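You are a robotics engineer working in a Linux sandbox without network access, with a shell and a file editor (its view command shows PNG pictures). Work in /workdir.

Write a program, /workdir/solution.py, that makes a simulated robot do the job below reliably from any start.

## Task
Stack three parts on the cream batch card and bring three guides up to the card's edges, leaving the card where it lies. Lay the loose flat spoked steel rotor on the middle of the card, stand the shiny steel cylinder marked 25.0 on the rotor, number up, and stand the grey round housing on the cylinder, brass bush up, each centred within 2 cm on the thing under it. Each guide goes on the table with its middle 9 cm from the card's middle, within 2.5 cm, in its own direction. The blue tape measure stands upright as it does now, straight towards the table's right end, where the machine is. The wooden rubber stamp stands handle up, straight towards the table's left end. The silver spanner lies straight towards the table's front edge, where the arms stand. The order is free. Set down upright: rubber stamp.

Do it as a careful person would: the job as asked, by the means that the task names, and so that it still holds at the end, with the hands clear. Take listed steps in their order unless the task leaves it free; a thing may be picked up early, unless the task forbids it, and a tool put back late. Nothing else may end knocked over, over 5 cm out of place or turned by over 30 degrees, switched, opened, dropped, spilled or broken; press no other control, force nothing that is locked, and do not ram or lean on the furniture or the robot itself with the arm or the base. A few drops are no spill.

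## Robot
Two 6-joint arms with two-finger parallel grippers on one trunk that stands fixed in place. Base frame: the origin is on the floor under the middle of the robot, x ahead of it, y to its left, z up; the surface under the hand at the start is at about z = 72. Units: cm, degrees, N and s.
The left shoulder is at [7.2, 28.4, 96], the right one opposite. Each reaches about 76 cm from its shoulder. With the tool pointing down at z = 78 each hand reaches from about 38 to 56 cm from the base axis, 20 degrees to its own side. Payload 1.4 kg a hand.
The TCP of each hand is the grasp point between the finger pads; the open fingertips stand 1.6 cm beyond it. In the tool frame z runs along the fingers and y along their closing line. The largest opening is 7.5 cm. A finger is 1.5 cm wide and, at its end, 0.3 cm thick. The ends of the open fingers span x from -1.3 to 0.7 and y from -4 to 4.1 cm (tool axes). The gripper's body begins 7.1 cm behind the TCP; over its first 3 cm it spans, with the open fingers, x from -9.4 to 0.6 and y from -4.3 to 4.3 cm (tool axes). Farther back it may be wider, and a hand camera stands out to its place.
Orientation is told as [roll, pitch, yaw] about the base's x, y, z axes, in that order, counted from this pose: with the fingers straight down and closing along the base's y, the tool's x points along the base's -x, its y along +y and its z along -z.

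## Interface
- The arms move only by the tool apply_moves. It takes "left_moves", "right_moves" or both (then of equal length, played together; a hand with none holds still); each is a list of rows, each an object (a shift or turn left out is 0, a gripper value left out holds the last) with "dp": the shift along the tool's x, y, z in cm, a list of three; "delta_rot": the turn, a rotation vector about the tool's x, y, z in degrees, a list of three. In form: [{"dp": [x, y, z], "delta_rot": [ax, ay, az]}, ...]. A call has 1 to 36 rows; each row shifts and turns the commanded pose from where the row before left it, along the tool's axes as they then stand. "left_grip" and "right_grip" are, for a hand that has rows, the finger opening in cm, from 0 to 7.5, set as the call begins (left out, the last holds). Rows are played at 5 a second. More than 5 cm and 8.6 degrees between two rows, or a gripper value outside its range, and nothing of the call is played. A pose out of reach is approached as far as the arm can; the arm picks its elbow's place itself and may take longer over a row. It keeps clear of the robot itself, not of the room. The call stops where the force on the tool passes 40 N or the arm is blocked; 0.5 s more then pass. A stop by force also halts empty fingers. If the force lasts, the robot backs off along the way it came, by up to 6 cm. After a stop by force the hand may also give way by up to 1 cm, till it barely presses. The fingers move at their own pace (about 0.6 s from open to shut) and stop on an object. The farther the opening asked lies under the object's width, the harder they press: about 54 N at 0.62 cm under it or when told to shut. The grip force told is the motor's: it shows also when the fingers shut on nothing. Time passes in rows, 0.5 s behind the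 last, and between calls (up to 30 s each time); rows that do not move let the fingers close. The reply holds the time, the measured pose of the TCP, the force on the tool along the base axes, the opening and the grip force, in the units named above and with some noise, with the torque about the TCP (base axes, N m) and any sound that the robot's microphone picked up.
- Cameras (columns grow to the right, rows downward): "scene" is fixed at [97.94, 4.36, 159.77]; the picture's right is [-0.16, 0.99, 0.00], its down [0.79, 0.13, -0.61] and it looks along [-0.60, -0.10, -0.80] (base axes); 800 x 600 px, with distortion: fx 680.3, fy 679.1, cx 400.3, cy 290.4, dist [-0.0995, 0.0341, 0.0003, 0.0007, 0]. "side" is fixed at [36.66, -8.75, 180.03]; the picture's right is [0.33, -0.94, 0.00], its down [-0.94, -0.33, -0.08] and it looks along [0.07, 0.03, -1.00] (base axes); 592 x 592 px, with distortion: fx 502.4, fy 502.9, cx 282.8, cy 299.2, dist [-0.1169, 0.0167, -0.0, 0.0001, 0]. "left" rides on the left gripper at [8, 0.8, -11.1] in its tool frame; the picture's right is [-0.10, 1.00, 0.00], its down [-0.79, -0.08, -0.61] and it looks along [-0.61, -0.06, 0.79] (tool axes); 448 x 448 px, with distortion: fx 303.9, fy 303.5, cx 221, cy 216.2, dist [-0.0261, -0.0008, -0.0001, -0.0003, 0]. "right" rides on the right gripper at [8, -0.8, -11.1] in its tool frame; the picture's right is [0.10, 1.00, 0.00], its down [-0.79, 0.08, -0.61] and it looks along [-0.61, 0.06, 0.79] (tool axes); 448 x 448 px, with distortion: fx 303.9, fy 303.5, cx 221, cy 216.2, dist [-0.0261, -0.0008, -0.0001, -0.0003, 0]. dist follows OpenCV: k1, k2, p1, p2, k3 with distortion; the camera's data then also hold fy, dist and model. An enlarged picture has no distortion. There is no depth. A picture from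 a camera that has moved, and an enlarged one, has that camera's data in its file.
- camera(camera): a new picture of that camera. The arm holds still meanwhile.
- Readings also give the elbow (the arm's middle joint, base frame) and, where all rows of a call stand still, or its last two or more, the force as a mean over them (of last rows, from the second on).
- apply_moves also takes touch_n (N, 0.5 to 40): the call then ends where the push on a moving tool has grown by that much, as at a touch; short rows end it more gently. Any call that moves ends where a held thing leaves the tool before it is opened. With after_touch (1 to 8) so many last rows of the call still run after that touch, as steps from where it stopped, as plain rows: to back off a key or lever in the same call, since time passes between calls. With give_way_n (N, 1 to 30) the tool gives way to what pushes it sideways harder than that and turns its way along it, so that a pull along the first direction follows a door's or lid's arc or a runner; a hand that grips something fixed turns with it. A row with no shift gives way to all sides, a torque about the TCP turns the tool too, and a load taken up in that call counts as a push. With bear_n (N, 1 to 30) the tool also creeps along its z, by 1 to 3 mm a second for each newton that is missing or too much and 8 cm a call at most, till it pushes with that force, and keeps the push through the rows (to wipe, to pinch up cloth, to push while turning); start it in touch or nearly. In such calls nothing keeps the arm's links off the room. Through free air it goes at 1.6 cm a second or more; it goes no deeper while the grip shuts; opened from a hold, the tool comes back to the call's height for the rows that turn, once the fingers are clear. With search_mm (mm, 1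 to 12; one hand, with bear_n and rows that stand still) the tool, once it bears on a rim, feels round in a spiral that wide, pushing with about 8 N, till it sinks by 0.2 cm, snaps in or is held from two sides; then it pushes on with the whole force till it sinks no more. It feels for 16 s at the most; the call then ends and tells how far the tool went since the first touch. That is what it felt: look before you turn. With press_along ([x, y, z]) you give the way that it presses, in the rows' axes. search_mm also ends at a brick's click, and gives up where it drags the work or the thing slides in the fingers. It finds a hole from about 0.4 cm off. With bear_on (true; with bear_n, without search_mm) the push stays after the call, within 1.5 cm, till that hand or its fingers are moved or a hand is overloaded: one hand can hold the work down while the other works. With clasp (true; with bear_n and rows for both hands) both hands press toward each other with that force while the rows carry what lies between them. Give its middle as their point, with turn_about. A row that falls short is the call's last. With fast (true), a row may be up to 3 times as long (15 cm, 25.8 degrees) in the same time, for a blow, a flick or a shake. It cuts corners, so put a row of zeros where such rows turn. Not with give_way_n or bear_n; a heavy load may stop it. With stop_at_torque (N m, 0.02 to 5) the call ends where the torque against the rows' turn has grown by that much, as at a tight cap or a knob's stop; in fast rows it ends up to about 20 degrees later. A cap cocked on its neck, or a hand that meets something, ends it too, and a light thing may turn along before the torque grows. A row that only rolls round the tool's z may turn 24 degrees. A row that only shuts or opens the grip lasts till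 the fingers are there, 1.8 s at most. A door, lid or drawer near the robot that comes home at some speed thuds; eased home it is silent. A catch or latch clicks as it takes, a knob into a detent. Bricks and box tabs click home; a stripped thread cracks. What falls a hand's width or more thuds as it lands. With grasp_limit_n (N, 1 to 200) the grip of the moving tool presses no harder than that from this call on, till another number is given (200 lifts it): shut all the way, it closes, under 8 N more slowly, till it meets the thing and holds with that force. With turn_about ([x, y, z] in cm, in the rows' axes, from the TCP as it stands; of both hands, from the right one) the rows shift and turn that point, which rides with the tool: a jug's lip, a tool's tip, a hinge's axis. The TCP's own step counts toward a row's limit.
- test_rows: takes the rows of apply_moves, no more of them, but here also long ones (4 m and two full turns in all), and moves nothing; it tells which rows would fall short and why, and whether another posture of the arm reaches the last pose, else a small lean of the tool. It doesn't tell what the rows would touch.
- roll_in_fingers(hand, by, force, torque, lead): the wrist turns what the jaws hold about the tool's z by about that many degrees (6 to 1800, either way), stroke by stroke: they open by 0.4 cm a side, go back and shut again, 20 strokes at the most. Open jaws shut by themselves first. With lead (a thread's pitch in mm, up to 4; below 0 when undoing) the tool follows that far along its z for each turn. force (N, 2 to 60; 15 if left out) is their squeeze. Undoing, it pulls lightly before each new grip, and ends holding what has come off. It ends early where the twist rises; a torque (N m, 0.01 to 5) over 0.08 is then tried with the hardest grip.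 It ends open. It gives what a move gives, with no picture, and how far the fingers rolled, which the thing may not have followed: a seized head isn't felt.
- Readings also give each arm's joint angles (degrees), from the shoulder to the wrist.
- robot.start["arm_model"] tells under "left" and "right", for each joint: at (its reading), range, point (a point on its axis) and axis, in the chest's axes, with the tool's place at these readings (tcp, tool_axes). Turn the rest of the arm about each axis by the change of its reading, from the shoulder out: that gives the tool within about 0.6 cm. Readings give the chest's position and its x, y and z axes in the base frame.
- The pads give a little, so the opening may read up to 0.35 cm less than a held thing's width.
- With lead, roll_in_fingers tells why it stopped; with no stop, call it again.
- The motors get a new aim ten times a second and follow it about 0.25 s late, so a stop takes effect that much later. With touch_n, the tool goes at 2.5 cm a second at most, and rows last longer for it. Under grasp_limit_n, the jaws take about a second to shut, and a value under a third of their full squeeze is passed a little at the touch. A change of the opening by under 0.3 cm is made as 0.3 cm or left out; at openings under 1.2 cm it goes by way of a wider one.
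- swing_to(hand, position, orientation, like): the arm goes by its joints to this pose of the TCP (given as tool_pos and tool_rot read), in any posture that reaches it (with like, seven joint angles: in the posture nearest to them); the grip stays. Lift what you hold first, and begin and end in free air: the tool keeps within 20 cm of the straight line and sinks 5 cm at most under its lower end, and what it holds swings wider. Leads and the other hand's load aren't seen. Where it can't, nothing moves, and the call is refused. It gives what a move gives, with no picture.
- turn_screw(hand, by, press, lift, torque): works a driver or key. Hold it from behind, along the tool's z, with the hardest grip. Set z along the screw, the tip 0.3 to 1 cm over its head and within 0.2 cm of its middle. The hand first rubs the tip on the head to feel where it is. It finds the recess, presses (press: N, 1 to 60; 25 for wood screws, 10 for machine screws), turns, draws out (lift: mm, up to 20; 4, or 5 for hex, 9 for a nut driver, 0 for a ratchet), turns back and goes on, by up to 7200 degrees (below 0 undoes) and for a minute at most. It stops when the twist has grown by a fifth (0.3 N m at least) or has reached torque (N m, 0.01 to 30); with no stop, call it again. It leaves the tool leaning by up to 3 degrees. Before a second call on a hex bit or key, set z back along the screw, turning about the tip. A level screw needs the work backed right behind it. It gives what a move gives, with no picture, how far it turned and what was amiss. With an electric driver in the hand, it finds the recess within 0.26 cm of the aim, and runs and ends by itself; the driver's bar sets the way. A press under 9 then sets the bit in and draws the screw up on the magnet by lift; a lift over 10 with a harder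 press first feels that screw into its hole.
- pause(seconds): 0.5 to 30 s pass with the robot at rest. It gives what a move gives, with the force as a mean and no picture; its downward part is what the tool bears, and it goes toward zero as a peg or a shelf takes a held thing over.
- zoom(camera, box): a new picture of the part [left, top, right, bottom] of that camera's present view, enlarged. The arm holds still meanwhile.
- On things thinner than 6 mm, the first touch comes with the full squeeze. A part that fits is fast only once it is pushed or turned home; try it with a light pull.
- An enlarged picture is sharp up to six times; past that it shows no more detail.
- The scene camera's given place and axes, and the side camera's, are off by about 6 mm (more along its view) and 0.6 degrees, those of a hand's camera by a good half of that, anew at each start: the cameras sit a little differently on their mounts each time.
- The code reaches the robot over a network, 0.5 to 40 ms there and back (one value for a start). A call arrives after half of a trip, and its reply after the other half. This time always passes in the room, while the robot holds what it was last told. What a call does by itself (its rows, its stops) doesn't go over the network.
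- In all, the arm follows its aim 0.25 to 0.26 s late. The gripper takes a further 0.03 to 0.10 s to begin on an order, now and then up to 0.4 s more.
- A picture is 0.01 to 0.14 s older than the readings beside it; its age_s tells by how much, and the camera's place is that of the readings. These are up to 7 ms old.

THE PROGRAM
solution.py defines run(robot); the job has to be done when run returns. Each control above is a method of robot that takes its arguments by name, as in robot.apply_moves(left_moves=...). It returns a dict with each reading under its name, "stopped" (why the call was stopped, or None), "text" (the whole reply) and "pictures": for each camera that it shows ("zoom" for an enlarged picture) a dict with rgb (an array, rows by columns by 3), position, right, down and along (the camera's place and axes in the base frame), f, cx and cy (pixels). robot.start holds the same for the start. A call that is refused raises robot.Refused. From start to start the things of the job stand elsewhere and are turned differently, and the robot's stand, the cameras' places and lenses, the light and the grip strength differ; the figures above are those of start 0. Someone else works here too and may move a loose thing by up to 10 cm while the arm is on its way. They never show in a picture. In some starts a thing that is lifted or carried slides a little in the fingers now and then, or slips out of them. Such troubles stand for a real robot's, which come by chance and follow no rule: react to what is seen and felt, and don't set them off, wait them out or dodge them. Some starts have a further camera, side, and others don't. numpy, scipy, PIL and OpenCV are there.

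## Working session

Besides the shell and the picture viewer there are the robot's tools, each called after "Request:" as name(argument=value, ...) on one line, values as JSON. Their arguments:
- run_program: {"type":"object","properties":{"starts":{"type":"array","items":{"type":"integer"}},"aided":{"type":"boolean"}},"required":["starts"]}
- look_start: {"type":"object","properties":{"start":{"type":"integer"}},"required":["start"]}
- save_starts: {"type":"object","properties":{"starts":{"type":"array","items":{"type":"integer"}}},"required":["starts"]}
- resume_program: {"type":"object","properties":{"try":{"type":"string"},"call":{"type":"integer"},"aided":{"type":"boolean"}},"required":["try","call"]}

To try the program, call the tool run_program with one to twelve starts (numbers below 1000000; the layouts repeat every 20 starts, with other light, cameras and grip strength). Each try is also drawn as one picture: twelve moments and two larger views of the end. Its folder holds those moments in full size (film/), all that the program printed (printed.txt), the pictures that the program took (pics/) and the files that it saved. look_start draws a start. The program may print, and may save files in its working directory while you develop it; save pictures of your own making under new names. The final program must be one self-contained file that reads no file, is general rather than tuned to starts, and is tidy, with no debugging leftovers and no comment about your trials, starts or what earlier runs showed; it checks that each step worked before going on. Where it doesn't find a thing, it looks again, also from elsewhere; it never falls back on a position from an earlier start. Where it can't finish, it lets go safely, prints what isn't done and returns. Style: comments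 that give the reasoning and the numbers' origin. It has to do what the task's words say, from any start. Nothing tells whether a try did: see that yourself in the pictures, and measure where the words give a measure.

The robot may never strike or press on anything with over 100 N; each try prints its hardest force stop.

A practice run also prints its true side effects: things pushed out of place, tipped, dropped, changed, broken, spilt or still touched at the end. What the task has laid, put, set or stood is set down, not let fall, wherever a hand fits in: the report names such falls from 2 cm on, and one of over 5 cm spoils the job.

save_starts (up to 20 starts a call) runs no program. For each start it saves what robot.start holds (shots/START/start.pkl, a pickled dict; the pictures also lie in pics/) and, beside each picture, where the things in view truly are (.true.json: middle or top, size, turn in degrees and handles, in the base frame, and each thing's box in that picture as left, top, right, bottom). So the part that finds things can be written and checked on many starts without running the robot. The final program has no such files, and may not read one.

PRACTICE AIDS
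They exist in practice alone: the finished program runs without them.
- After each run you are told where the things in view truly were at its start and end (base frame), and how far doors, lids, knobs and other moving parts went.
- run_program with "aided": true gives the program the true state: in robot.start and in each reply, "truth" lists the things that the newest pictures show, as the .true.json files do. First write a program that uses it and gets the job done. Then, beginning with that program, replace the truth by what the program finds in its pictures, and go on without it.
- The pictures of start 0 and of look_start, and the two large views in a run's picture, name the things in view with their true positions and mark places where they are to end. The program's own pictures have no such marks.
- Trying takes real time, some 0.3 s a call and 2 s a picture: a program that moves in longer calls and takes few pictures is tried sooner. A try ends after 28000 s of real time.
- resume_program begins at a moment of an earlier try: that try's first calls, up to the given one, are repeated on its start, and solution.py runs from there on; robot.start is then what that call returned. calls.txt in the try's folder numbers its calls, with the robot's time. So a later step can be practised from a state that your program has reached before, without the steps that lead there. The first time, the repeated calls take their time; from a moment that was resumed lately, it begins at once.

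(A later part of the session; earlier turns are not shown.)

```bash
cd /workdir; cat src/1_base.py src/2_shapes.py
```

```text
"""Stack rotor, cylinder and housing on the batch card and set three guides beside it.

Things are found by fitting their outlines to pictures.  Every fit also feeds one Kalman
filter, which holds the things' places together with the errors of the cameras and of the
arms' joints, so the hands and the things come to agree within a few millimetres.  Each
move is planned against a model of the hand and of all that stands on the table, and each
step is looked at before the next begins.

Units: cm, degrees, N.  A pose is a pair (position, rotation matrix) in the base frame.
"""
import copy
import itertools
from collections import namedtuple

import cv2
import numpy as np
from scipy.ndimage import map_coordinates, maximum_filter
from scipy.spatial.transform import Rotation, Slerp

TABLE = 72.0                     # height of the table's top
WORK_AREA = (20, 71, -55, 38)    # x and y range that a hand can reach; the bins begin behind it
X, Y, Z = np.eye(3)


# ---------------------------------------------------------------- geometry

def unit(v):
    return v / (np.linalg.norm(v, axis=-1, keepdims=True) + 1e-12)


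def turn(axis, degrees):
    """Rotation matrix about a unit axis; a stack of them for an array of angles."""
    a = np.radians(np.asarray(degrees, float))[..., None, None]
    k = np.cross(np.eye(3), axis)
    return np.eye(3) + np.sin(a) * k + (1 - np.cos(a)) * (k @ k)


def spin(vector):
    """Rotation matrix of a rotation vector in degrees."""
    return cv2.Rodrigues(np.radians(np.asarray(vector, float)))[0]


def spin_of(R):
    return Rotation.from_matrix(R).as_rotvec(degrees=True)


def yaw_of(R):
    return np.degrees(np.arctan2(R[..., 1, 0], R[..., 0, 0]))


def wrap(degrees, period=360):
    return (degrees + period / 2) % period - period / 2


def place(pose, points):
    """Points given in the axes of a pose, or of a stack of poses, in the outer frame."""
    moved = points @ np.swapaxes(pose[1], -1, -2)
    return moved + (pose[0][..., None, :] if points.ndim > 1 else pose[0])


def compose(a, b):
    return a[0] + a[1] @ b[0], a[1] @ b[1]


def invert(pose):
    return -pose[1].T @ pose[0], pose[1].T


def shifted(pose, by):
    """A pose moved by by[:3] and turned about its own origin by by[3:], both in base axes."""
    return pose[0] + by[:3], spin(by[3:]) @ pose[1]


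def raised(pose, height):
    return pose[0] + height * Z, pose[1]


def difference(a, b):
    """The shift and turn that take pose b to pose a."""
    return np.r_[a[0] - b[0], spin_of(a[1] @ b[1].T)]


# ---------------------------------------------------------------- arm kinematics
# The lengths are the distances between the joints' axes in robot.start["arm_model"].
# Joint angles here: heading, shoulder, elbow, wrist pitch, wrist swing, roll; elbow, swing
# and roll are 0 when straight.

HANDS = ('right', 'left')
FOOT = {'right': np.array([6., -30, 96]), 'left': np.array([6., 30, 96])}
SHOULDER_OUT, UPPER_ARM, FOREARM, WRIST_LINK = 2.0, 26.4, 25.22, 7.37
WRIST = np.array([-4.4, 0, -16.66])    # where the swing and roll axes meet, in tool axes
DOWN = np.diag([-1., 1, -1])           # the tool's axes at roll, pitch and yaw 0
# The model's ranges less 5 degrees.  The elbow stays 16 degrees bent: that costs 0.5 cm of
# reach and keeps it off the stretched pose, where friction would govern it.
JOINT_LOW = np.array([-100, -60, 16, -69, -80, -113])
JOINT_HIGH = np.array([100, 110, 156, 97, 80, 113])


def chain(hand, q):
    """Shoulder, elbow, wrist pitch joint and wrist, and the axes of the link between the last
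    two, for one set of joint angles or a stack."""
    R = turn(Z, q[..., 0])
    points = [FOOT[hand] + SHOULDER_OUT * R[..., 0]]
    for joint, length in ((1, UPPER_ARM), (2, FOREARM), (3, WRIST_LINK)):
        R = R @ turn(Y, q[..., joint])
        points.append(points[-1] + length * R[..., 2])
    return points, R


def forward(hand, q):
    """The tool's pose at these joint angles."""
    points, R = chain(hand, q)
    R = R @ turn(X, -q[..., 4]) @ turn(Z, q[..., 5])
    return points[-1] - R @ WRIST, R


def inverse(hand, p, R):
    """Joint angles, elbow up, for one tool pose or a stack.  Out of reach gives elbow 0."""
    wrist = p + R @ WRIST - FOOT[hand]
    heading = np.arctan2(wrist[..., 1], wrist[..., 0])
    R = turn(Z, -np.degrees(heading)) @ R
    swing = np.arcsin(np.clip(R[..., 1, 2], -1, 1))
    pitch = np.arctan2(R[..., 0, 2], R[..., 2, 2]) % (2 * np.pi)
    roll = np.arctan2(R[..., 1, 0], R[..., 1, 1])
    out = np.hypot(wrist[..., 0], wrist[..., 1]) - SHOULDER_OUT - WRIST_LINK * np.sin(pitch)
    up = wrist[..., 2] - WRIST_LINK * np.cos(pitch)
    cosine = (out ** 2 + up ** 2 - UPPER_ARM ** 2 - FOREARM ** 2) / (2 * UPPER_ARM * FOREARM)
    elbow = np.arccos(np.clip(cosine, -1, 1))
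    shoulder = np.arctan2(out, up) - np.arctan2(FOREARM * np.sin(elbow),
                                                UPPER_ARM + FOREARM * np.cos(elbow))
    return np.degrees(np.stack([heading, shoulder, elbow, pitch - shoulder - elbow, swing, roll], -1))


def joint_margin(q):
    """Degrees to the nearest joint's limit; below 0 the pose cannot be used."""
    return np.minimum(q - JOINT_LOW, JOINT_HIGH - q).min(-1)


def aimed(heading, tilt, bank=0):
    """Tool axes: fingers down, tilted forward about their closing line, the whole then banked
    sideways and turned to a heading.  The hand's camera trails behind the heading."""
    return turn(Z, heading) @ turn(X, bank) @ turn(Y, -tilt) @ DOWN


def read_pose(reply, hand):
    R = Rotation.from_euler('xyz', reply[hand + '_tool_rot'], degrees=True).as_matrix()
    return np.array(reply[hand + '_tool_pos'], float), R @ DOWN


# ---------------------------------------------------------------- shapes
# Sizes were measured in enlarged pictures.  A convex body is given by its corners.  A thing's
# origin is the middle of its foot, and its x axis runs along its length.

def ring(radius, z, x=0.0, count=32):
    a = np.linspace(0, 2 * np.pi, count, endpoint=False)
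    return np.c_[x + radius * np.cos(a), radius * np.sin(a), np.full(count, float(z))]


def lathe(*levels, x=0.0, count=32):
    """Corners of a round body, from (radius, z) pairs."""
    return np.vstack([ring(radius, z, x, count) for radius, z in levels])


def lattice(xs, ys, zs):
    """All points with these coordinates; with two of each, the corners of a box."""
    return np.array(list(itertools.product(xs, ys, zs)), float)


def slab(profile, half_width):
    """Corners of a body with this (x, z) profile."""
    return np.array([(x, y, z) for x, z in profile for y in (-half_width, half_width)])


def plate(plan, low, high):
    """Corners of a body with this (x, y) plan."""
    return np.array([(x, y, z) for x, y in plan for z in (low, high)])


def tape_profile(inset):
    arc = [((3.53 - inset) * np.cos(a), 3.25 + (3.53 - inset) * np.sin(a))
           for a in np.radians(range(10, 171, 16))]
    return arc + [(side * (x - inset), z) for side in (-1, 1) for x, z in ((3.58, 0.4), (3.35, inset))]


class Shape:
    """parts:   convex bodies; together they give the outline and the room taken.
    inlays:  faces and bodies whose rims show as edges within that outline.
    marks:   (cue, points, points around): the cue shows on the former and not on the latter.
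    period:  the turn after which the thing stands the same; 0 for a round one.
    support: the share of its edges that a picture must show for it to count as seen.
    lopsided: half a turn changes its looks, so it is fitted both ways round."""

    def __init__(self, parts, inlays=(), marks=(), period=0, support=0.6, lopsided=False):
        self.parts, self.inlays, self.marks = parts, inlays, marks
        self.period, self.support = period, support
        self.ways = [self]
        if lopsided:
            parts, inlays = ([body * [-1, -1, 1] for body in bodies] for bodies in (parts, inlays))
            self.ways.append(Shape(parts, inlays, marks, period, support))
        self.corners = np.vstack(parts)
        self.box = lattice(*zip(self.corners.min(0), self.corners.max(0)))
        self.middle = self.box.mean(0)
        self.height = self.corners[:, 2].max()
        self.radius = np.hypot(self.corners[:, 0], self.corners[:, 1]).max()


ROTOR, CYLINDER, HOUSING = STACK = 'rotor', 'cylinder', 'housing'
TAPE, STAMP, SPANNER = GUIDES = 'tape measure', 'rubber stamp', 'spanner'
CARD, BOTTLE = 'card', 'spray bottle'
UNDER = {CYLINDER: ROTOR, HOUSING: CYLINDER}

KNOB = lathe(*[(1.57 * np.cos(a), 6.18 + 1.57 * np.sin(a)) for a in np.linspace(-0.6, 1.4, 9)], (0.95, 4.15))
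SHAFT = np.linspace(-7.5, 7.5, 9)
NOWHERE = np.zeros((0, 3))

SHAPES = {
    CARD: Shape(
        [lattice((-6.35, 6.35), (-3.81, 3.81), (0,))],
        marks=[('cream', ring(3.2, 0, count=12), ring(9, 0, count=12)), ('print', ring(2, 0, count=8), NOWHERE)],
        period=180, support=0.75),
    # The bottle is no part of the job, but it is the one tall thing within the arms' reach.
    BOTTLE: Shape(
        [np.vstack([*(lathe((2.53, 0), (2.53, 7.8), x=x, count=16) for x in (-1.53, 1.53)),
                    ring(2, 10.3, x=-1), ring(2, 10.3, x=1), ring(1.22, 14.05)]),
         lathe((1.22, 14.05), (1.55, 16), (1.55, 17.6)),
         slab([(-4.0, 18.4), (-2.6, 22.1), (4.4, 22.4), (4.4, 20)], 1.1),
         lattice((4.4, 5.8), (-0.75, 0.75), (20.7, 22.2))],
        marks=[('brass', ring(1.5, 16.3, count=8), lathe((2.5, 9), (5, 13), count=8))],
        period=360, support=0.45),
    HOUSING: Shape(
        [lathe((2.38, 0), (2.38, 2.1)), lathe((1.03, 2.1), (1.03, 2.93))],
        [ring(2.38, 2.1), lathe((1.03, 2.3), (1.03, 2.93))],
        [('brass', ring(0.75, 2.6, count=8), ring(2.3, 1.5, count=8)),
         ('busy', ring(0.6, 2.9, count=8), ring(5, 1, count=12))]),
    STAMP: Shape(
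        [np.vstack([lattice((-3.05, 3.05), (-1.38, 1.38), (0.05, 1.63)),
                    lattice((-2.8, 2.8), (-1.15, 1.15), (1.86,))]),
         lathe((0.75, 1.86), (0.75, 4.2)), KNOB],
        marks=[('warm', np.vstack([ring(0.5, z, count=3) for z in (1, 3, 5, 6.5)]), ring(6, 4, count=12))],
        period=180),
    TAPE: Shape(
        [np.vstack([slab(tape_profile(0), 1.31), slab(tape_profile(0.27), 1.58)])],
        marks=[('dark', lathe((1, 1.8), (1, 3.3), (1, 4.8), count=4), NOWHERE),
               ('near blue', lathe((1.5, 3), (1.5, 5), count=6), ring(8, 3, count=12))],
        period=180),
    ROTOR: Shape(
        [lathe((2.7, 0), (2.7, 0.85)), lathe((1.05, 0.85), (1.05, 1.2))],
        [ring(2.7, 0.85), ring(2.22, 0.85), lathe((1.05, 0.6), (1.05, 1.2))],
        [('dark', ring(0.7, 1.0, count=8), ring(3.8, 0.4, count=12)),
         ('busy', ring(1.7, 0.6, count=16), ring(4.4, 0.4, count=12))]),
    CYLINDER: Shape(
        [lathe((2.38, 0), (2.38, 2.5))],
        [ring(2.38, 2.5)],
        [('busy', lathe((0.3, 2.5), (0.8, 2.5), count=6), ring(4.6, 1.2, count=12)),
         ('plain', ring(1.8, 2.5, count=16), NOWHERE),
         ('no brass', ring(0.75, 2.7, count=8), NOWHERE)]),
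    SPANNER: Shape(
        [plate([(-6.8, -0.58), (-6.8, 0.58), (6.1, 0.74), (6.1, -0.74)], 0.25, 0.58),
         lathe((1.05, 0), (1.05, 0.9), x=-7.62),
         plate([(5.9, 0), (6.3, 1.0), (6.85, 0.62), (6.85, -0.6), (6.3, -1.0)], 0.05, 0.6),
         plate([(6.3, 1.0), (6.8, 1.35), (7.4, 1.46), (7.9, 1.35), (8.3, 1.02), (6.7, 0.58)], 0.05, 0.6),
         plate([(6.3, -1.0), (6.8, -1.35), (7.4, -1.46), (8.2, -1.2), (8.7, -0.45), (6.7, -0.8)], 0.05, 0.6)],
        [ring(0.72, 0.9, x=-7.62)],
        [('busy', lattice(SHAFT, (-0.5, 0.5), (0.5,)), lattice(SHAFT[2:-2], (-3.2, 3.2), (0.3,))),
         ('busy', lattice((-8, -7, 7, 8), (-0.8, 0.8), (0.5,)), lattice((-11, 11), (-1, 1), (0.3,)))],
        period=180, support=0.55, lopsided=True),
}

# Sections through a finger in tool axes: z, x from, x to, thickness at the camera's side.
FINGER = [(1.6, -0.58, 0.53, 0.28), (-1.28, -2.65, 0.67, 0.68), (-4.5, -4.7, 0.67, 2.02)]
FINGERTIP = lattice(FINGER[0][1:3], (0,), FINGER[0][:1])
PLATFORM = lattice((-10, 16.5), (-43, 43), (78, 85.5))      # the beam that carries the arms


def fingers(opening):
    """The fingers' blades in tool axes; the first two bodies are their ends."""
    sections = [np.array([(x0, 0, z), (x1, 0, z), (x1, thick, z), (x0, 0.3, z)]) + opening / 2 * Y
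                for z, x0, x1, thick in FINGER]
    return [np.vstack(pair) * [1, side, 1] for pair in zip(sections, sections[1:]) for side in (-1, 1)]


def gripper(opening):
    """The fingers' blades and roots, and the palm, in tool axes."""
    root = slab([(0.7, -4.5), (-5, -3.3), (-9.4, -5.5), (-9.4, -7), (0.7, -7)], 1.3) + (opening / 2 + 1.3) * Y
    return fingers(opening) + [root, root * [1, -1, 1], lattice((-9.4, 0.7), (-4.5, 4.5), (-9.5, -5.8))]


def arm_bodies(hand, q, opening):
    """The convex bodies of a hand and its arm, for one set of joint angles or a stack."""
    motor = lathe((3.4, -9), (3.4, -20), x=WRIST[0], count=8)
    stalk = lattice((-1.5, 8), (-1.6, 1.6), (-13, -11.4))
    camera = lattice((7, 10.4), (-2.2, 2.2), (-13.6, -10.3))
    tool, (joints, link) = forward(hand, q), chain(hand, q)
    girth = unit(np.vstack([lattice(*[(-1, 1)] * 3), np.eye(3), -np.eye(3)])) * 4
    rods = [*zip(joints, joints[1:]), (joints[3], joints[3] - 7 * link[..., 0])]    # the last: the swing motor
    return ([place(tool, body) for body in gripper(opening) + [motor, stalk, camera]]
            + [np.concatenate([end[..., None, :] + girth for end in rod], -2) for rod in rods])
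```

```bash
cd /workdir; cat src/3_vision.py
```

```text
# ---------------------------------------------------------------- pictures

def ramp(value, low, high):
    return np.clip((value - low) / (high - low), 0, 1)


def blur(image, sigma):
    return cv2.GaussianBlur(image, (0, 0), sigma)


def pick(image, uv, *layer):
    """The pixels nearest to these places; outside the picture, those of its border."""
    u = np.clip(np.rint(uv[..., 0]), 0, image.shape[1] - 1).astype(np.intp)
    v = np.clip(np.rint(uv[..., 1]), 0, image.shape[0] - 1).astype(np.intp)
    return image[(v, u, *layer)]


def step_height(xx, xy, yy, nx, ny):
    """From products of gradients, the step across a normal less any step along it."""
    across = xx * (nx * nx) + xy * (2 * nx * ny) + yy * (ny * ny)
    return np.maximum(np.sqrt(np.abs(across)) - 1.2 * np.sqrt(np.abs(xx + yy - across)), 0)


class View:
    """A picture with its camera.  'told' is the camera's pose as the robot tells it, 'pose'
    the best estimate of the true one."""

    def __init__(self, camera, picture):
        self.camera, self.picture, self.rgb = camera, picture, picture['rgb']
        u, _, vt = np.linalg.svd(np.array([picture[k] for k in ('right', 'down', 'along')], float).T)
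        self.told = self.pose = np.array(picture['position'], float), u @ vt
        self.focal = np.array([picture['f'], picture.get('fy', picture['f'])], float)
        self.centre = np.array([picture['cx'], picture['cy']], float)
        self.dist = np.array(picture.get('dist', np.zeros(5)), float)
        self.size = np.array(self.rgb.shape[1::-1])
        self.nearby = []     # convex bodies that ride with the camera, in the camera's axes
        self.table = None

    def project(self, points):
        return self.project_own((points - self.pose[0]) @ self.pose[1])

    def project_own(self, points):
        """Pixels of points given in the camera's axes."""
        # The clipping keeps points far outside the view from folding back into it.
        xy = np.clip(points[..., :2] / np.maximum(points[..., 2:], 0.1), -1.3, 1.3)
        if self.dist.any():      # the tangential terms come to under a quarter pixel
            r2 = (xy ** 2).sum(-1, keepdims=True)
            xy = xy * (1 + r2 * (self.dist[0] + r2 * self.dist[1]))
        return xy * self.focal + self.centre

    def depth(self, points):
        return (points - self.pose[0]) @ self.pose[1][:, 2]

    def clear(self, bodies=(), margin=3):
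        """Mask of the pixels that neither the hand nor these convex bodies hide."""
        mask = np.ones(self.rgb.shape[:2], np.uint8)
        ahead = [body for body in bodies if self.depth(body).max() > 0]
        for uv in [self.project_own(body) for body in self.nearby] + [self.project(body) for body in ahead]:
            cv2.fillConvexPoly(mask, cv2.convexHull(np.rint(uv).astype(np.int32)), 0)
        mask[[0, -1]] = mask[:, [0, -1]] = 0
        return cv2.erode(mask, np.ones((2 * margin + 1,) * 2, np.uint8)) > 0

    def table_colour(self):
        """Log colour of the bare table: the white and the brightness that cues refer to."""
        if self.table is None:
            uv = lattice(np.linspace(0, self.size[0], 60), np.linspace(0, self.size[1], 60), (0,))[:, :2]
            rays = np.c_[(uv - self.centre) / self.focal, np.ones(len(uv))] @ self.pose[1].T
            hit = self.pose[0] + rays * (TABLE - self.pose[0][2]) / np.minimum(rays[:, 2:], -1e-3)
            x0, x1, y0, y1 = WORK_AREA
            on = (hit[:, 0] > x0) & (hit[:, 0] < x1) & (hit[:, 1] > y0) & (hit[:, 1] < y1)
            on &= pick(self.clear(), uv)
            colours = np.log(pick(self.rgb, uv[on] if on.sum() > 50 else uv) + Sheet.BLACK)
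            # The floor beside the table is darker, so the darkest third is left out.
            light = colours.mean(1)
            self.table = np.median(colours[light >= np.percentile(light, 35)], axis=0)
        return self.table


class Sheet:
    """The part of a view around some points, in log colour relative to the table: that takes
    out the exposure and the colour cast.  Filter widths are given in cm at the thing."""

    BLACK = 20.0    # added before the log, so that the grain in black areas makes no edges

    def __init__(self, view, points, depth, clear):
        uv = view.project(points)
        self.view, self.scale = view, view.focal[0] / max(depth, 5)       # pixels per cm
        self.corner = np.clip(uv.min(0) - 8, 0, view.size - 16).astype(int)
        end = np.clip(uv.max(0) + 8, self.corner + 16, view.size).astype(int)
        window = np.s_[self.corner[1]:end[1], self.corner[0]:end[0]]
        self.log = (np.log(view.rgb[window] + self.BLACK) - view.table_colour()).astype(np.float32)
        self.clear = clear[window].copy()
        self.clear[[0, -1]] = self.clear[:, [0, -1]] = False
        # Products of the colour gradients (xx, xy, yy), scaled so that a step of height h gives h squared.
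        sigma = self.pixels(0.05)
        smooth = blur(self.log, sigma) * float(sigma * np.sqrt(2 * np.pi) / 8)
        gx, gy = (cv2.Sobel(smooth, cv2.CV_32F, *order) for order in ((1, 0), (0, 1)))
        self.tensor = (gx * gx).mean(2), (gx * gy).mean(2), (gy * gy).mean(2)
        self.steps, self.cache = np.sqrt(self.tensor[0] + self.tensor[2]), {}

    def project(self, points):
        return self.view.project(points) - self.corner

    def pixels(self, cm):
        return max(0.8, cm * self.scale)

    def edge(self, uv, normal):
        """Height of the step at these pixels."""
        return step_height(*(map_coordinates(layer, [uv[..., 1], uv[..., 0]], order=1, mode='nearest')
                             for layer in self.tensor), normal[..., 0], normal[..., 1])

    def edge_near(self, uv, normal):
        """From 0 to 1, whether a step with about this normal lies within 1 mm of these pixels.
        Steps count alike from a contrast of about 15% on."""
        if 'near' not in self.cache:
            disc = cv2.getStructuringElement(cv2.MORPH_ELLIPSE, (2 * round(0.04 * self.scale) + 1,) * 2)
            heights = (step_height(*self.tensor, float(np.cos(a)), float(np.sin(a)))
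                       for a in np.arange(12) * np.pi / 12)
            self.cache['near'] = [blur(cv2.dilate(h / (h + 0.08), disc), 0.06 * self.scale) for h in heights]
            self.cache['near'] = np.dstack(self.cache['near'])
        direction = np.rint(np.arctan2(normal[:, 1], normal[:, 0]) * 12 / np.pi).astype(int) % 12
        return pick(self.cache['near'], uv, direction)

    def cue(self, name):
        """A map from 0 to 1 of how well each pixel shows a colour or texture.  Each ramp runs
        from what bare table shows to what the thing shows in the poorest light."""
        if name in self.cache:
            return self.cache[name]
        red, green, blue = cv2.split(blur(self.log, self.pixels(0.1)))
        warmth, blueness = red - blue, ramp(blue - (red + green) / 2, 0.15, 0.3)
        if name == 'cream':
            found = ramp(warmth, 0.015, 0.05) * ramp(-warmth, -0.6, -0.45) * ramp(green, -0.8, -0.4)
        elif name == 'warm':
            found = ramp(warmth, 0.2, 0.4)
        elif name == 'brass':       # its top may glare white, but then its side still shows
            found = ramp(blur(ramp(warmth, 0.1, 0.35) * ramp(-blue, 0, 0.2), self.pixels(0.3)), 0.05, 0.3)
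        elif name == 'no brass':
            found = 1 - self.cue('brass')
        elif name == 'dark':
            found = np.maximum(ramp(-(red + green) / 2, 0.3, 0.7), blueness)
        elif name == 'near blue':
            box = (int(3 * self.scale) + 1,) * 2
            found = np.sqrt(ramp(cv2.blur(cv2.blur(blueness, box), box), 0.003, 0.12))
        elif name == 'busy':
            found = ramp(blur(self.steps, self.pixels(0.3)), 0.04, 0.16)
        elif name == 'plain':
            found = 1 - ramp(blur(self.steps, self.pixels(0.08)), 0.04, 0.12)
        else:       # print: some strokes within a few cm
            box = (int(5 * self.scale) + 1,) * 2
            found = ramp(cv2.blur(ramp(self.steps, 0.04, 0.1), box), 0.01, 0.08)
        self.cache[name] = found
        return found

    def mean_cue(self, name, points, hidden=0.0):
        """Mean of a cue over the last axis of points; 'hidden' if none of them can be seen."""
        uv = self.project(points)
        seen = pick(self.clear, uv)
        return ((pick(self.cue(name), uv) * seen).sum(-1) + 0.1 * hidden) / (seen.sum(-1) + 0.1)


def outline(view, shape, pose, count):
    """About 'count' points on the edges that a shape shows in a view, in the shape's own axes,
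    with the edges' directions."""
    def project(points):
        return view.project(place(pose, points))

    rims = [body[cv2.convexHull(project(body).astype(np.float32), returnPoints=False)[:, 0]]
            for body in (*shape.parts, *shape.inlays)]
    start = np.vstack(rims)
    step = np.vstack([np.roll(rim, -1, 0) - rim for rim in rims])
    owner = np.repeat(np.arange(len(rims)), [len(rim) for rim in rims])
    length = np.linalg.norm(project(start + step) - project(start), axis=1) + 1e-9
    ends = np.cumsum(length)
    along = (np.arange(count) + 0.5) * ends[-1] / count
    i = np.searchsorted(ends, along)
    points = start[i] + step[i] * (1 - (ends[i] - along) / length[i])[:, None]
    # A part's rim is no outline where it lies within another part's.
    uv, keep = project(points), np.ones(count, bool)
    for k, rim in enumerate(rims[:len(shape.parts)]):
        corners = project(rim)
        side = np.roll(corners, -1, 0) - corners
        offset = uv[:, None] - corners
        within = (side[:, 0] * offset[..., 1] - side[:, 1] * offset[..., 0] > -1e-6).all(1)
        keep &= ~(within & (owner[i] != k) & (owner[i] < len(shape.parts)))
    keep[0] = True      # never none, even for a shape that is squeezed into the picture's border
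    return points[keep], unit(step[i][keep])


def edge_lines(sheet, pose, points, directions):
    """Pixels and unit normals of outline points."""
    uv = sheet.project(place(pose, points))
    tangent = sheet.project(place(pose, points + 0.01 * directions)) - uv
    return uv, unit(tangent[:, ::-1] * [1, -1])


def mark_shown(sheet, mark, pose, shifts=0, hidden=0.7):
    """How well a mark shows, from 0 to 1; 'hidden' where it cannot be seen."""
    cue, on, off = mark
    return (sheet.mean_cue(cue, place(pose, on) + shifts, hidden)
            * (1 - 0.7 * sheet.mean_cue(cue, place(pose, off) + shifts)))


def slide(sheet, shape, trials, reach, axes):
    """Slide each trial pose up to 'reach' along two axes; scores and poses of the local bests."""
    steps = np.arange(-reach, reach + 0.01, 0.2)       # a step is about the filter's width
    shifts = lattice(steps, steps, (0,))[:, None, :2] @ axes
    found = []
    for trial in trials:
        points, directions = outline(sheet.view, shape, trial, 70)
        normal = edge_lines(sheet, trial, points, directions)[1]
        uv = sheet.project(place(trial, points) + shifts)
        seen = pick(sheet.clear, uv)
        # The 6 keeps a pose from winning with the few points that are left of it at the border
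        # of what can be seen.
        score = (sheet.edge_near(uv, normal) * seen).sum(1) / (seen.sum(1) + 6)
        peaks = np.flatnonzero(score == maximum_filter(score.reshape(len(steps), -1), 3).ravel())
        peaks = peaks[np.argsort(-score[peaks])[:12]]
        marks = np.min([np.ones(len(peaks))] + [mark_shown(sheet, m, trial, shifts[peaks]) for m in shape.marks], 0)
        found += [(score[i] * (0.5 + mark), (trial[0] + shifts[i, 0], trial[1])) for i, mark in zip(peaks, marks)]
    return found


def best_apart(found, apart, share, count):
    """Of scored poses the best few that lie apart and reach a share of the top score."""
    top, kept = max((score for score, _ in found), default=0), []
    for score, pose in sorted(found, key=lambda f: -f[0]):
        if len(kept) == count or score < share * top:
            break
        if all(np.linalg.norm(pose[0] - other[0]) > apart for other in kept):
            kept.append(pose)
    return kept


Fit = namedtuple('Fit', 'pose spread support marks good merit')


def refine(sheet, shape, pose, guess, spread):
    """From 'pose' on, pull a shape's edges onto the picture's, against the pull of the guess."""
    prior = np.linalg.inv(spread)
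    for window in (0.4, 0.25, 0.2, 0.15, 0.15):        # cm searched to each side of an edge
        points, directions = outline(sheet.view, shape, pose, 140)
        uv, normal = edge_lines(sheet, pose, points, directions)
        seen = pick(sheet.clear, uv)
        offsets = np.linspace(-1, 1, 25) * max(window * sheet.scale, 2.0)
        probes = uv[:, None] + offsets[:, None] * normal[:, None]
        height = sheet.edge(probes, normal[:, None]) * pick(sheet.clear, probes)
        # Of the peaks across each edge take a strong one that is near.
        peak = (height >= np.roll(height, 1, 1)) & (height >= np.roll(height, -1, 1))
        peak[:, [0, -1]] = False
        i = (peak * height / (height + 0.1) * (1 - 0.5 * (offsets / offsets[-1]) ** 2)).argmax(1)
        height = np.where(seen & peak.any(1), height[np.arange(len(i)), i], 0)
        miss = offsets[i] / sheet.scale
        slope = np.stack([((sheet.project(place(shifted(pose, 0.01 * d), points)) - uv) * normal).sum(1)
                          for d in np.eye(6)], 1) / (0.01 * sheet.scale)
        # The shapes are true to about 0.5 mm, and neighbouring points share that error:
        # all of them together count as 12 independent ones.
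        trust = height / (height + 0.05) * 12 / len(points) / 0.05 ** 2
        step, off = np.zeros(6), difference(pose, guess)
        for _ in range(4):
            weight = trust / (1 + ((miss - slope @ step) / (0.4 * window)) ** 2)
            information = slope.T @ (slope * weight[:, None]) + prior
            step = np.linalg.solve(information, slope.T @ (weight * miss) - prior @ off)
        pose = shifted(pose, step)
    residual = np.abs(miss - slope @ step)
    support = ((residual < max(0.1, 1.2 / sheet.scale)) * ramp(height, 0.015, 0.04)).sum() / max(seen.sum(), 1)
    marks = min([mark_shown(sheet, mark, pose) for mark in shape.marks], default=1.0)
    surprise = (off + step) @ prior @ (off + step)     # chi square of 6 degrees of freedom
    good = support > shape.support and (marks > 0.15 or support > 0.9) and seen.mean() > 0.25 and surprise < 30
    # Among good fits, crisp edges right under the outline beat the soft ones of a shadow.
    crisp = (height / (height + 0.08) / (1 + (residual / max(0.06, 0.7 / sheet.scale)) ** 2)).sum()
    merit = crisp / (seen.sum() + 6) + 0.2 * marks - surprise / 400
    return Fit(pose, np.linalg.inv(information), support, marks, good, merit)


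def fit(view, shape, guess, spread, clear, frame=np.eye(3), rough=True):
    """Fit a shape's edges to a view.  'spread' is the covariance of the guess (shift in cm,
    turn in degrees); the result holds the pose and what is left of that covariance.  The fit
    is tried along the rows of 'frame' and turned about the last, as far as the spread says."""
    shift = np.sqrt(np.diag(frame @ spread[:3, :3] @ frame.T))
    reach = np.clip(3 * shift[:2].max(), 0.6, 6)
    depth = view.depth(place(guess, shape.middle))
    # From near, an error along the last axis changes the outline's size by more than 1 mm.
    levels = (0, -1.2 * shift[2], 1.2 * shift[2]) if shift[2] * shape.radius > 0.1 * depth else (0,)
    step = np.degrees(0.4 / shape.radius)               # the far end moves 0.4 cm a step
    turns = np.sqrt(frame[2] @ spread[3:, 3:] @ frame[2])
    steps = min(2.5 * turns, 30) // step if shape.period or frame[2, 2] < 1 else 0
    trials = [(guess[0] + level * frame[2], turn(frame[2], k * step) @ guess[1])
              for level in levels for k in np.arange(-steps, steps + 1)]
    room = np.vstack([place(trial, shape.box) for trial in trials])
    room = np.vstack([room + d for d in (reach + 2.5) * lattice(*[(-1, 1)] * 3)])
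    sheet = Sheet(view, room, depth, clear)
    fits = [refine(sheet, way, pose, guess, spread) for way in shape.ways for pose in
            (best_apart(slide(sheet, way, trials, reach, frame[:2]), 0.3, 0.75, 4) if rough else [guess])]
    return max(fits, key=lambda f: (f.good, f.merit))


def likely_places(sheet, shape, z):
    """The places on the whole table where a shape's marks show, each with the yaws to try."""
    x0, x1, y0, y1 = WORK_AREA
    xs, ys = np.arange(x0, x1, 0.5), np.arange(y0, y1, 0.5)
    cells = np.stack([*np.meshgrid(xs, ys, indexing='ij'), np.full((len(xs), len(ys)), z)], -1)[:, :, None]
    cue, on, _ = shape.marks[0]
    off_axis = np.hypot(on[:, 0], on[:, 1])
    alive = sheet.mean_cue(cue, cells + on[off_axis < off_axis.min() + 0.7]) > 0.1
    directed = np.ptp(on[:, 0]) > 2 * np.ptp(on[:, 1])
    yaws = np.arange(0, shape.period, shape.period / 24) if directed else [0]
    scores = np.zeros((len(yaws), len(xs), len(ys)), np.float32)
    for score, yaw in zip(scores, yaws):
        score[alive] = np.prod([mark_shown(sheet, mark, (np.zeros(3), turn(Z, yaw)), cells[alive], 0)
                                for mark in shape.marks], 0)
    score = blur(scores.max(0), 0.7)        # smoothing puts the peak in the middle of a plateau
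    peaks = np.argwhere((score == maximum_filter(score, 5)) & (score > max(0.05, 0.15 * score.max())))
    step = np.degrees(0.5 / shape.radius)
    turns = np.arange(-2, 3) * step if directed else np.arange(0, max(shape.period, 1), step)
    peaks = sorted(peaks, key=lambda ij: -score[tuple(ij)])[:max(200 // len(turns), 5)]
    return [(cells[i, j, 0], yaws[scores[:, i, j].argmax()] + turns) for i, j in peaks]


def search(view, shape, clear, z=TABLE):
    """The best fit of a shape that stands anywhere on the table, or None."""
    x0, x1, y0, y1 = WORK_AREA
    room = lattice(np.arange(x0 - 6, x1 + 7, 3), np.arange(y0 - 6, y1 + 7, 3), (z, z + shape.height))
    room = room[pick(clear, view.project(room)) & (view.depth(room) > 5)]
    if len(room) < 4:
        return None
    sheet = Sheet(view, room, np.percentile(view.depth(room), 35), clear)
    reach = min(0.5 + 0.4 * max(shape.radius, shape.height), 3.4)      # marks place a large thing less well
    found = [result for p, yaws in likely_places(sheet, shape, z)
             for result in slide(sheet, shape, [(p, turn(Z, yaw)) for yaw in yaws], reach, np.eye(3)[:2])]
    spread = np.diag([0.4, 0.4, 0.15, 1, 1, 20 / shape.radius]) ** 2
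    fits = [fit(view, shape, pose, spread, clear) for pose in best_apart(found, 2, 0.5, 8)]
    return max((f for f in fits if f.good and f.marks > 0.35), key=lambda f: f.support + 0.3 * f.marks, default=None)


def stitch(tiles):
    """Join overlapping enlarged pictures of one camera into one.  They differ in f, cx and cy,
    and in their exposure, which is evened out where they overlap."""
    f = min(tile['f'] for tile in tiles)
    spans = [(-np.array([t['cx'], t['cy']]) * f / t['f'], np.array(t['rgb'].shape[1::-1]) * f / t['f'])
             for t in tiles]
    low = np.min([corner for corner, _ in spans], 0)
    size = tuple(int(n) for n in np.max([corner + extent for corner, extent in spans], 0) - low)
    total = np.zeros((size[1], size[0], 4), np.float32)       # weighted colours, and the weight
    for tile, (corner, _) in zip(tiles, spans):
        inside = np.pad(np.ones(np.subtract(tile['rgb'].shape[:2], 2), np.uint8), 1)
        layer = np.dstack([tile['rgb'], cv2.distanceTransform(inside, cv2.DIST_C, 3) + 1e-3])
        affine = np.c_[np.eye(2) * f / tile['f'], corner - low]
        layer = cv2.warpAffine(layer, affine, size, borderMode=cv2.BORDER_REPLICATE)
        both = (layer[..., 3] > 1) & (total[..., 3] > 1)
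        if both.any():
            layer[..., :3] *= (total[both, :3] / total[both, 3:]).mean(0) / layer[both, :3].mean(0)
        layer[..., :3] *= layer[..., 3:]
        total += layer
    return dict(tiles[0], rgb=total[..., :3] / total[..., 3:], f=f, cx=-low[0], cy=-low[1])
```

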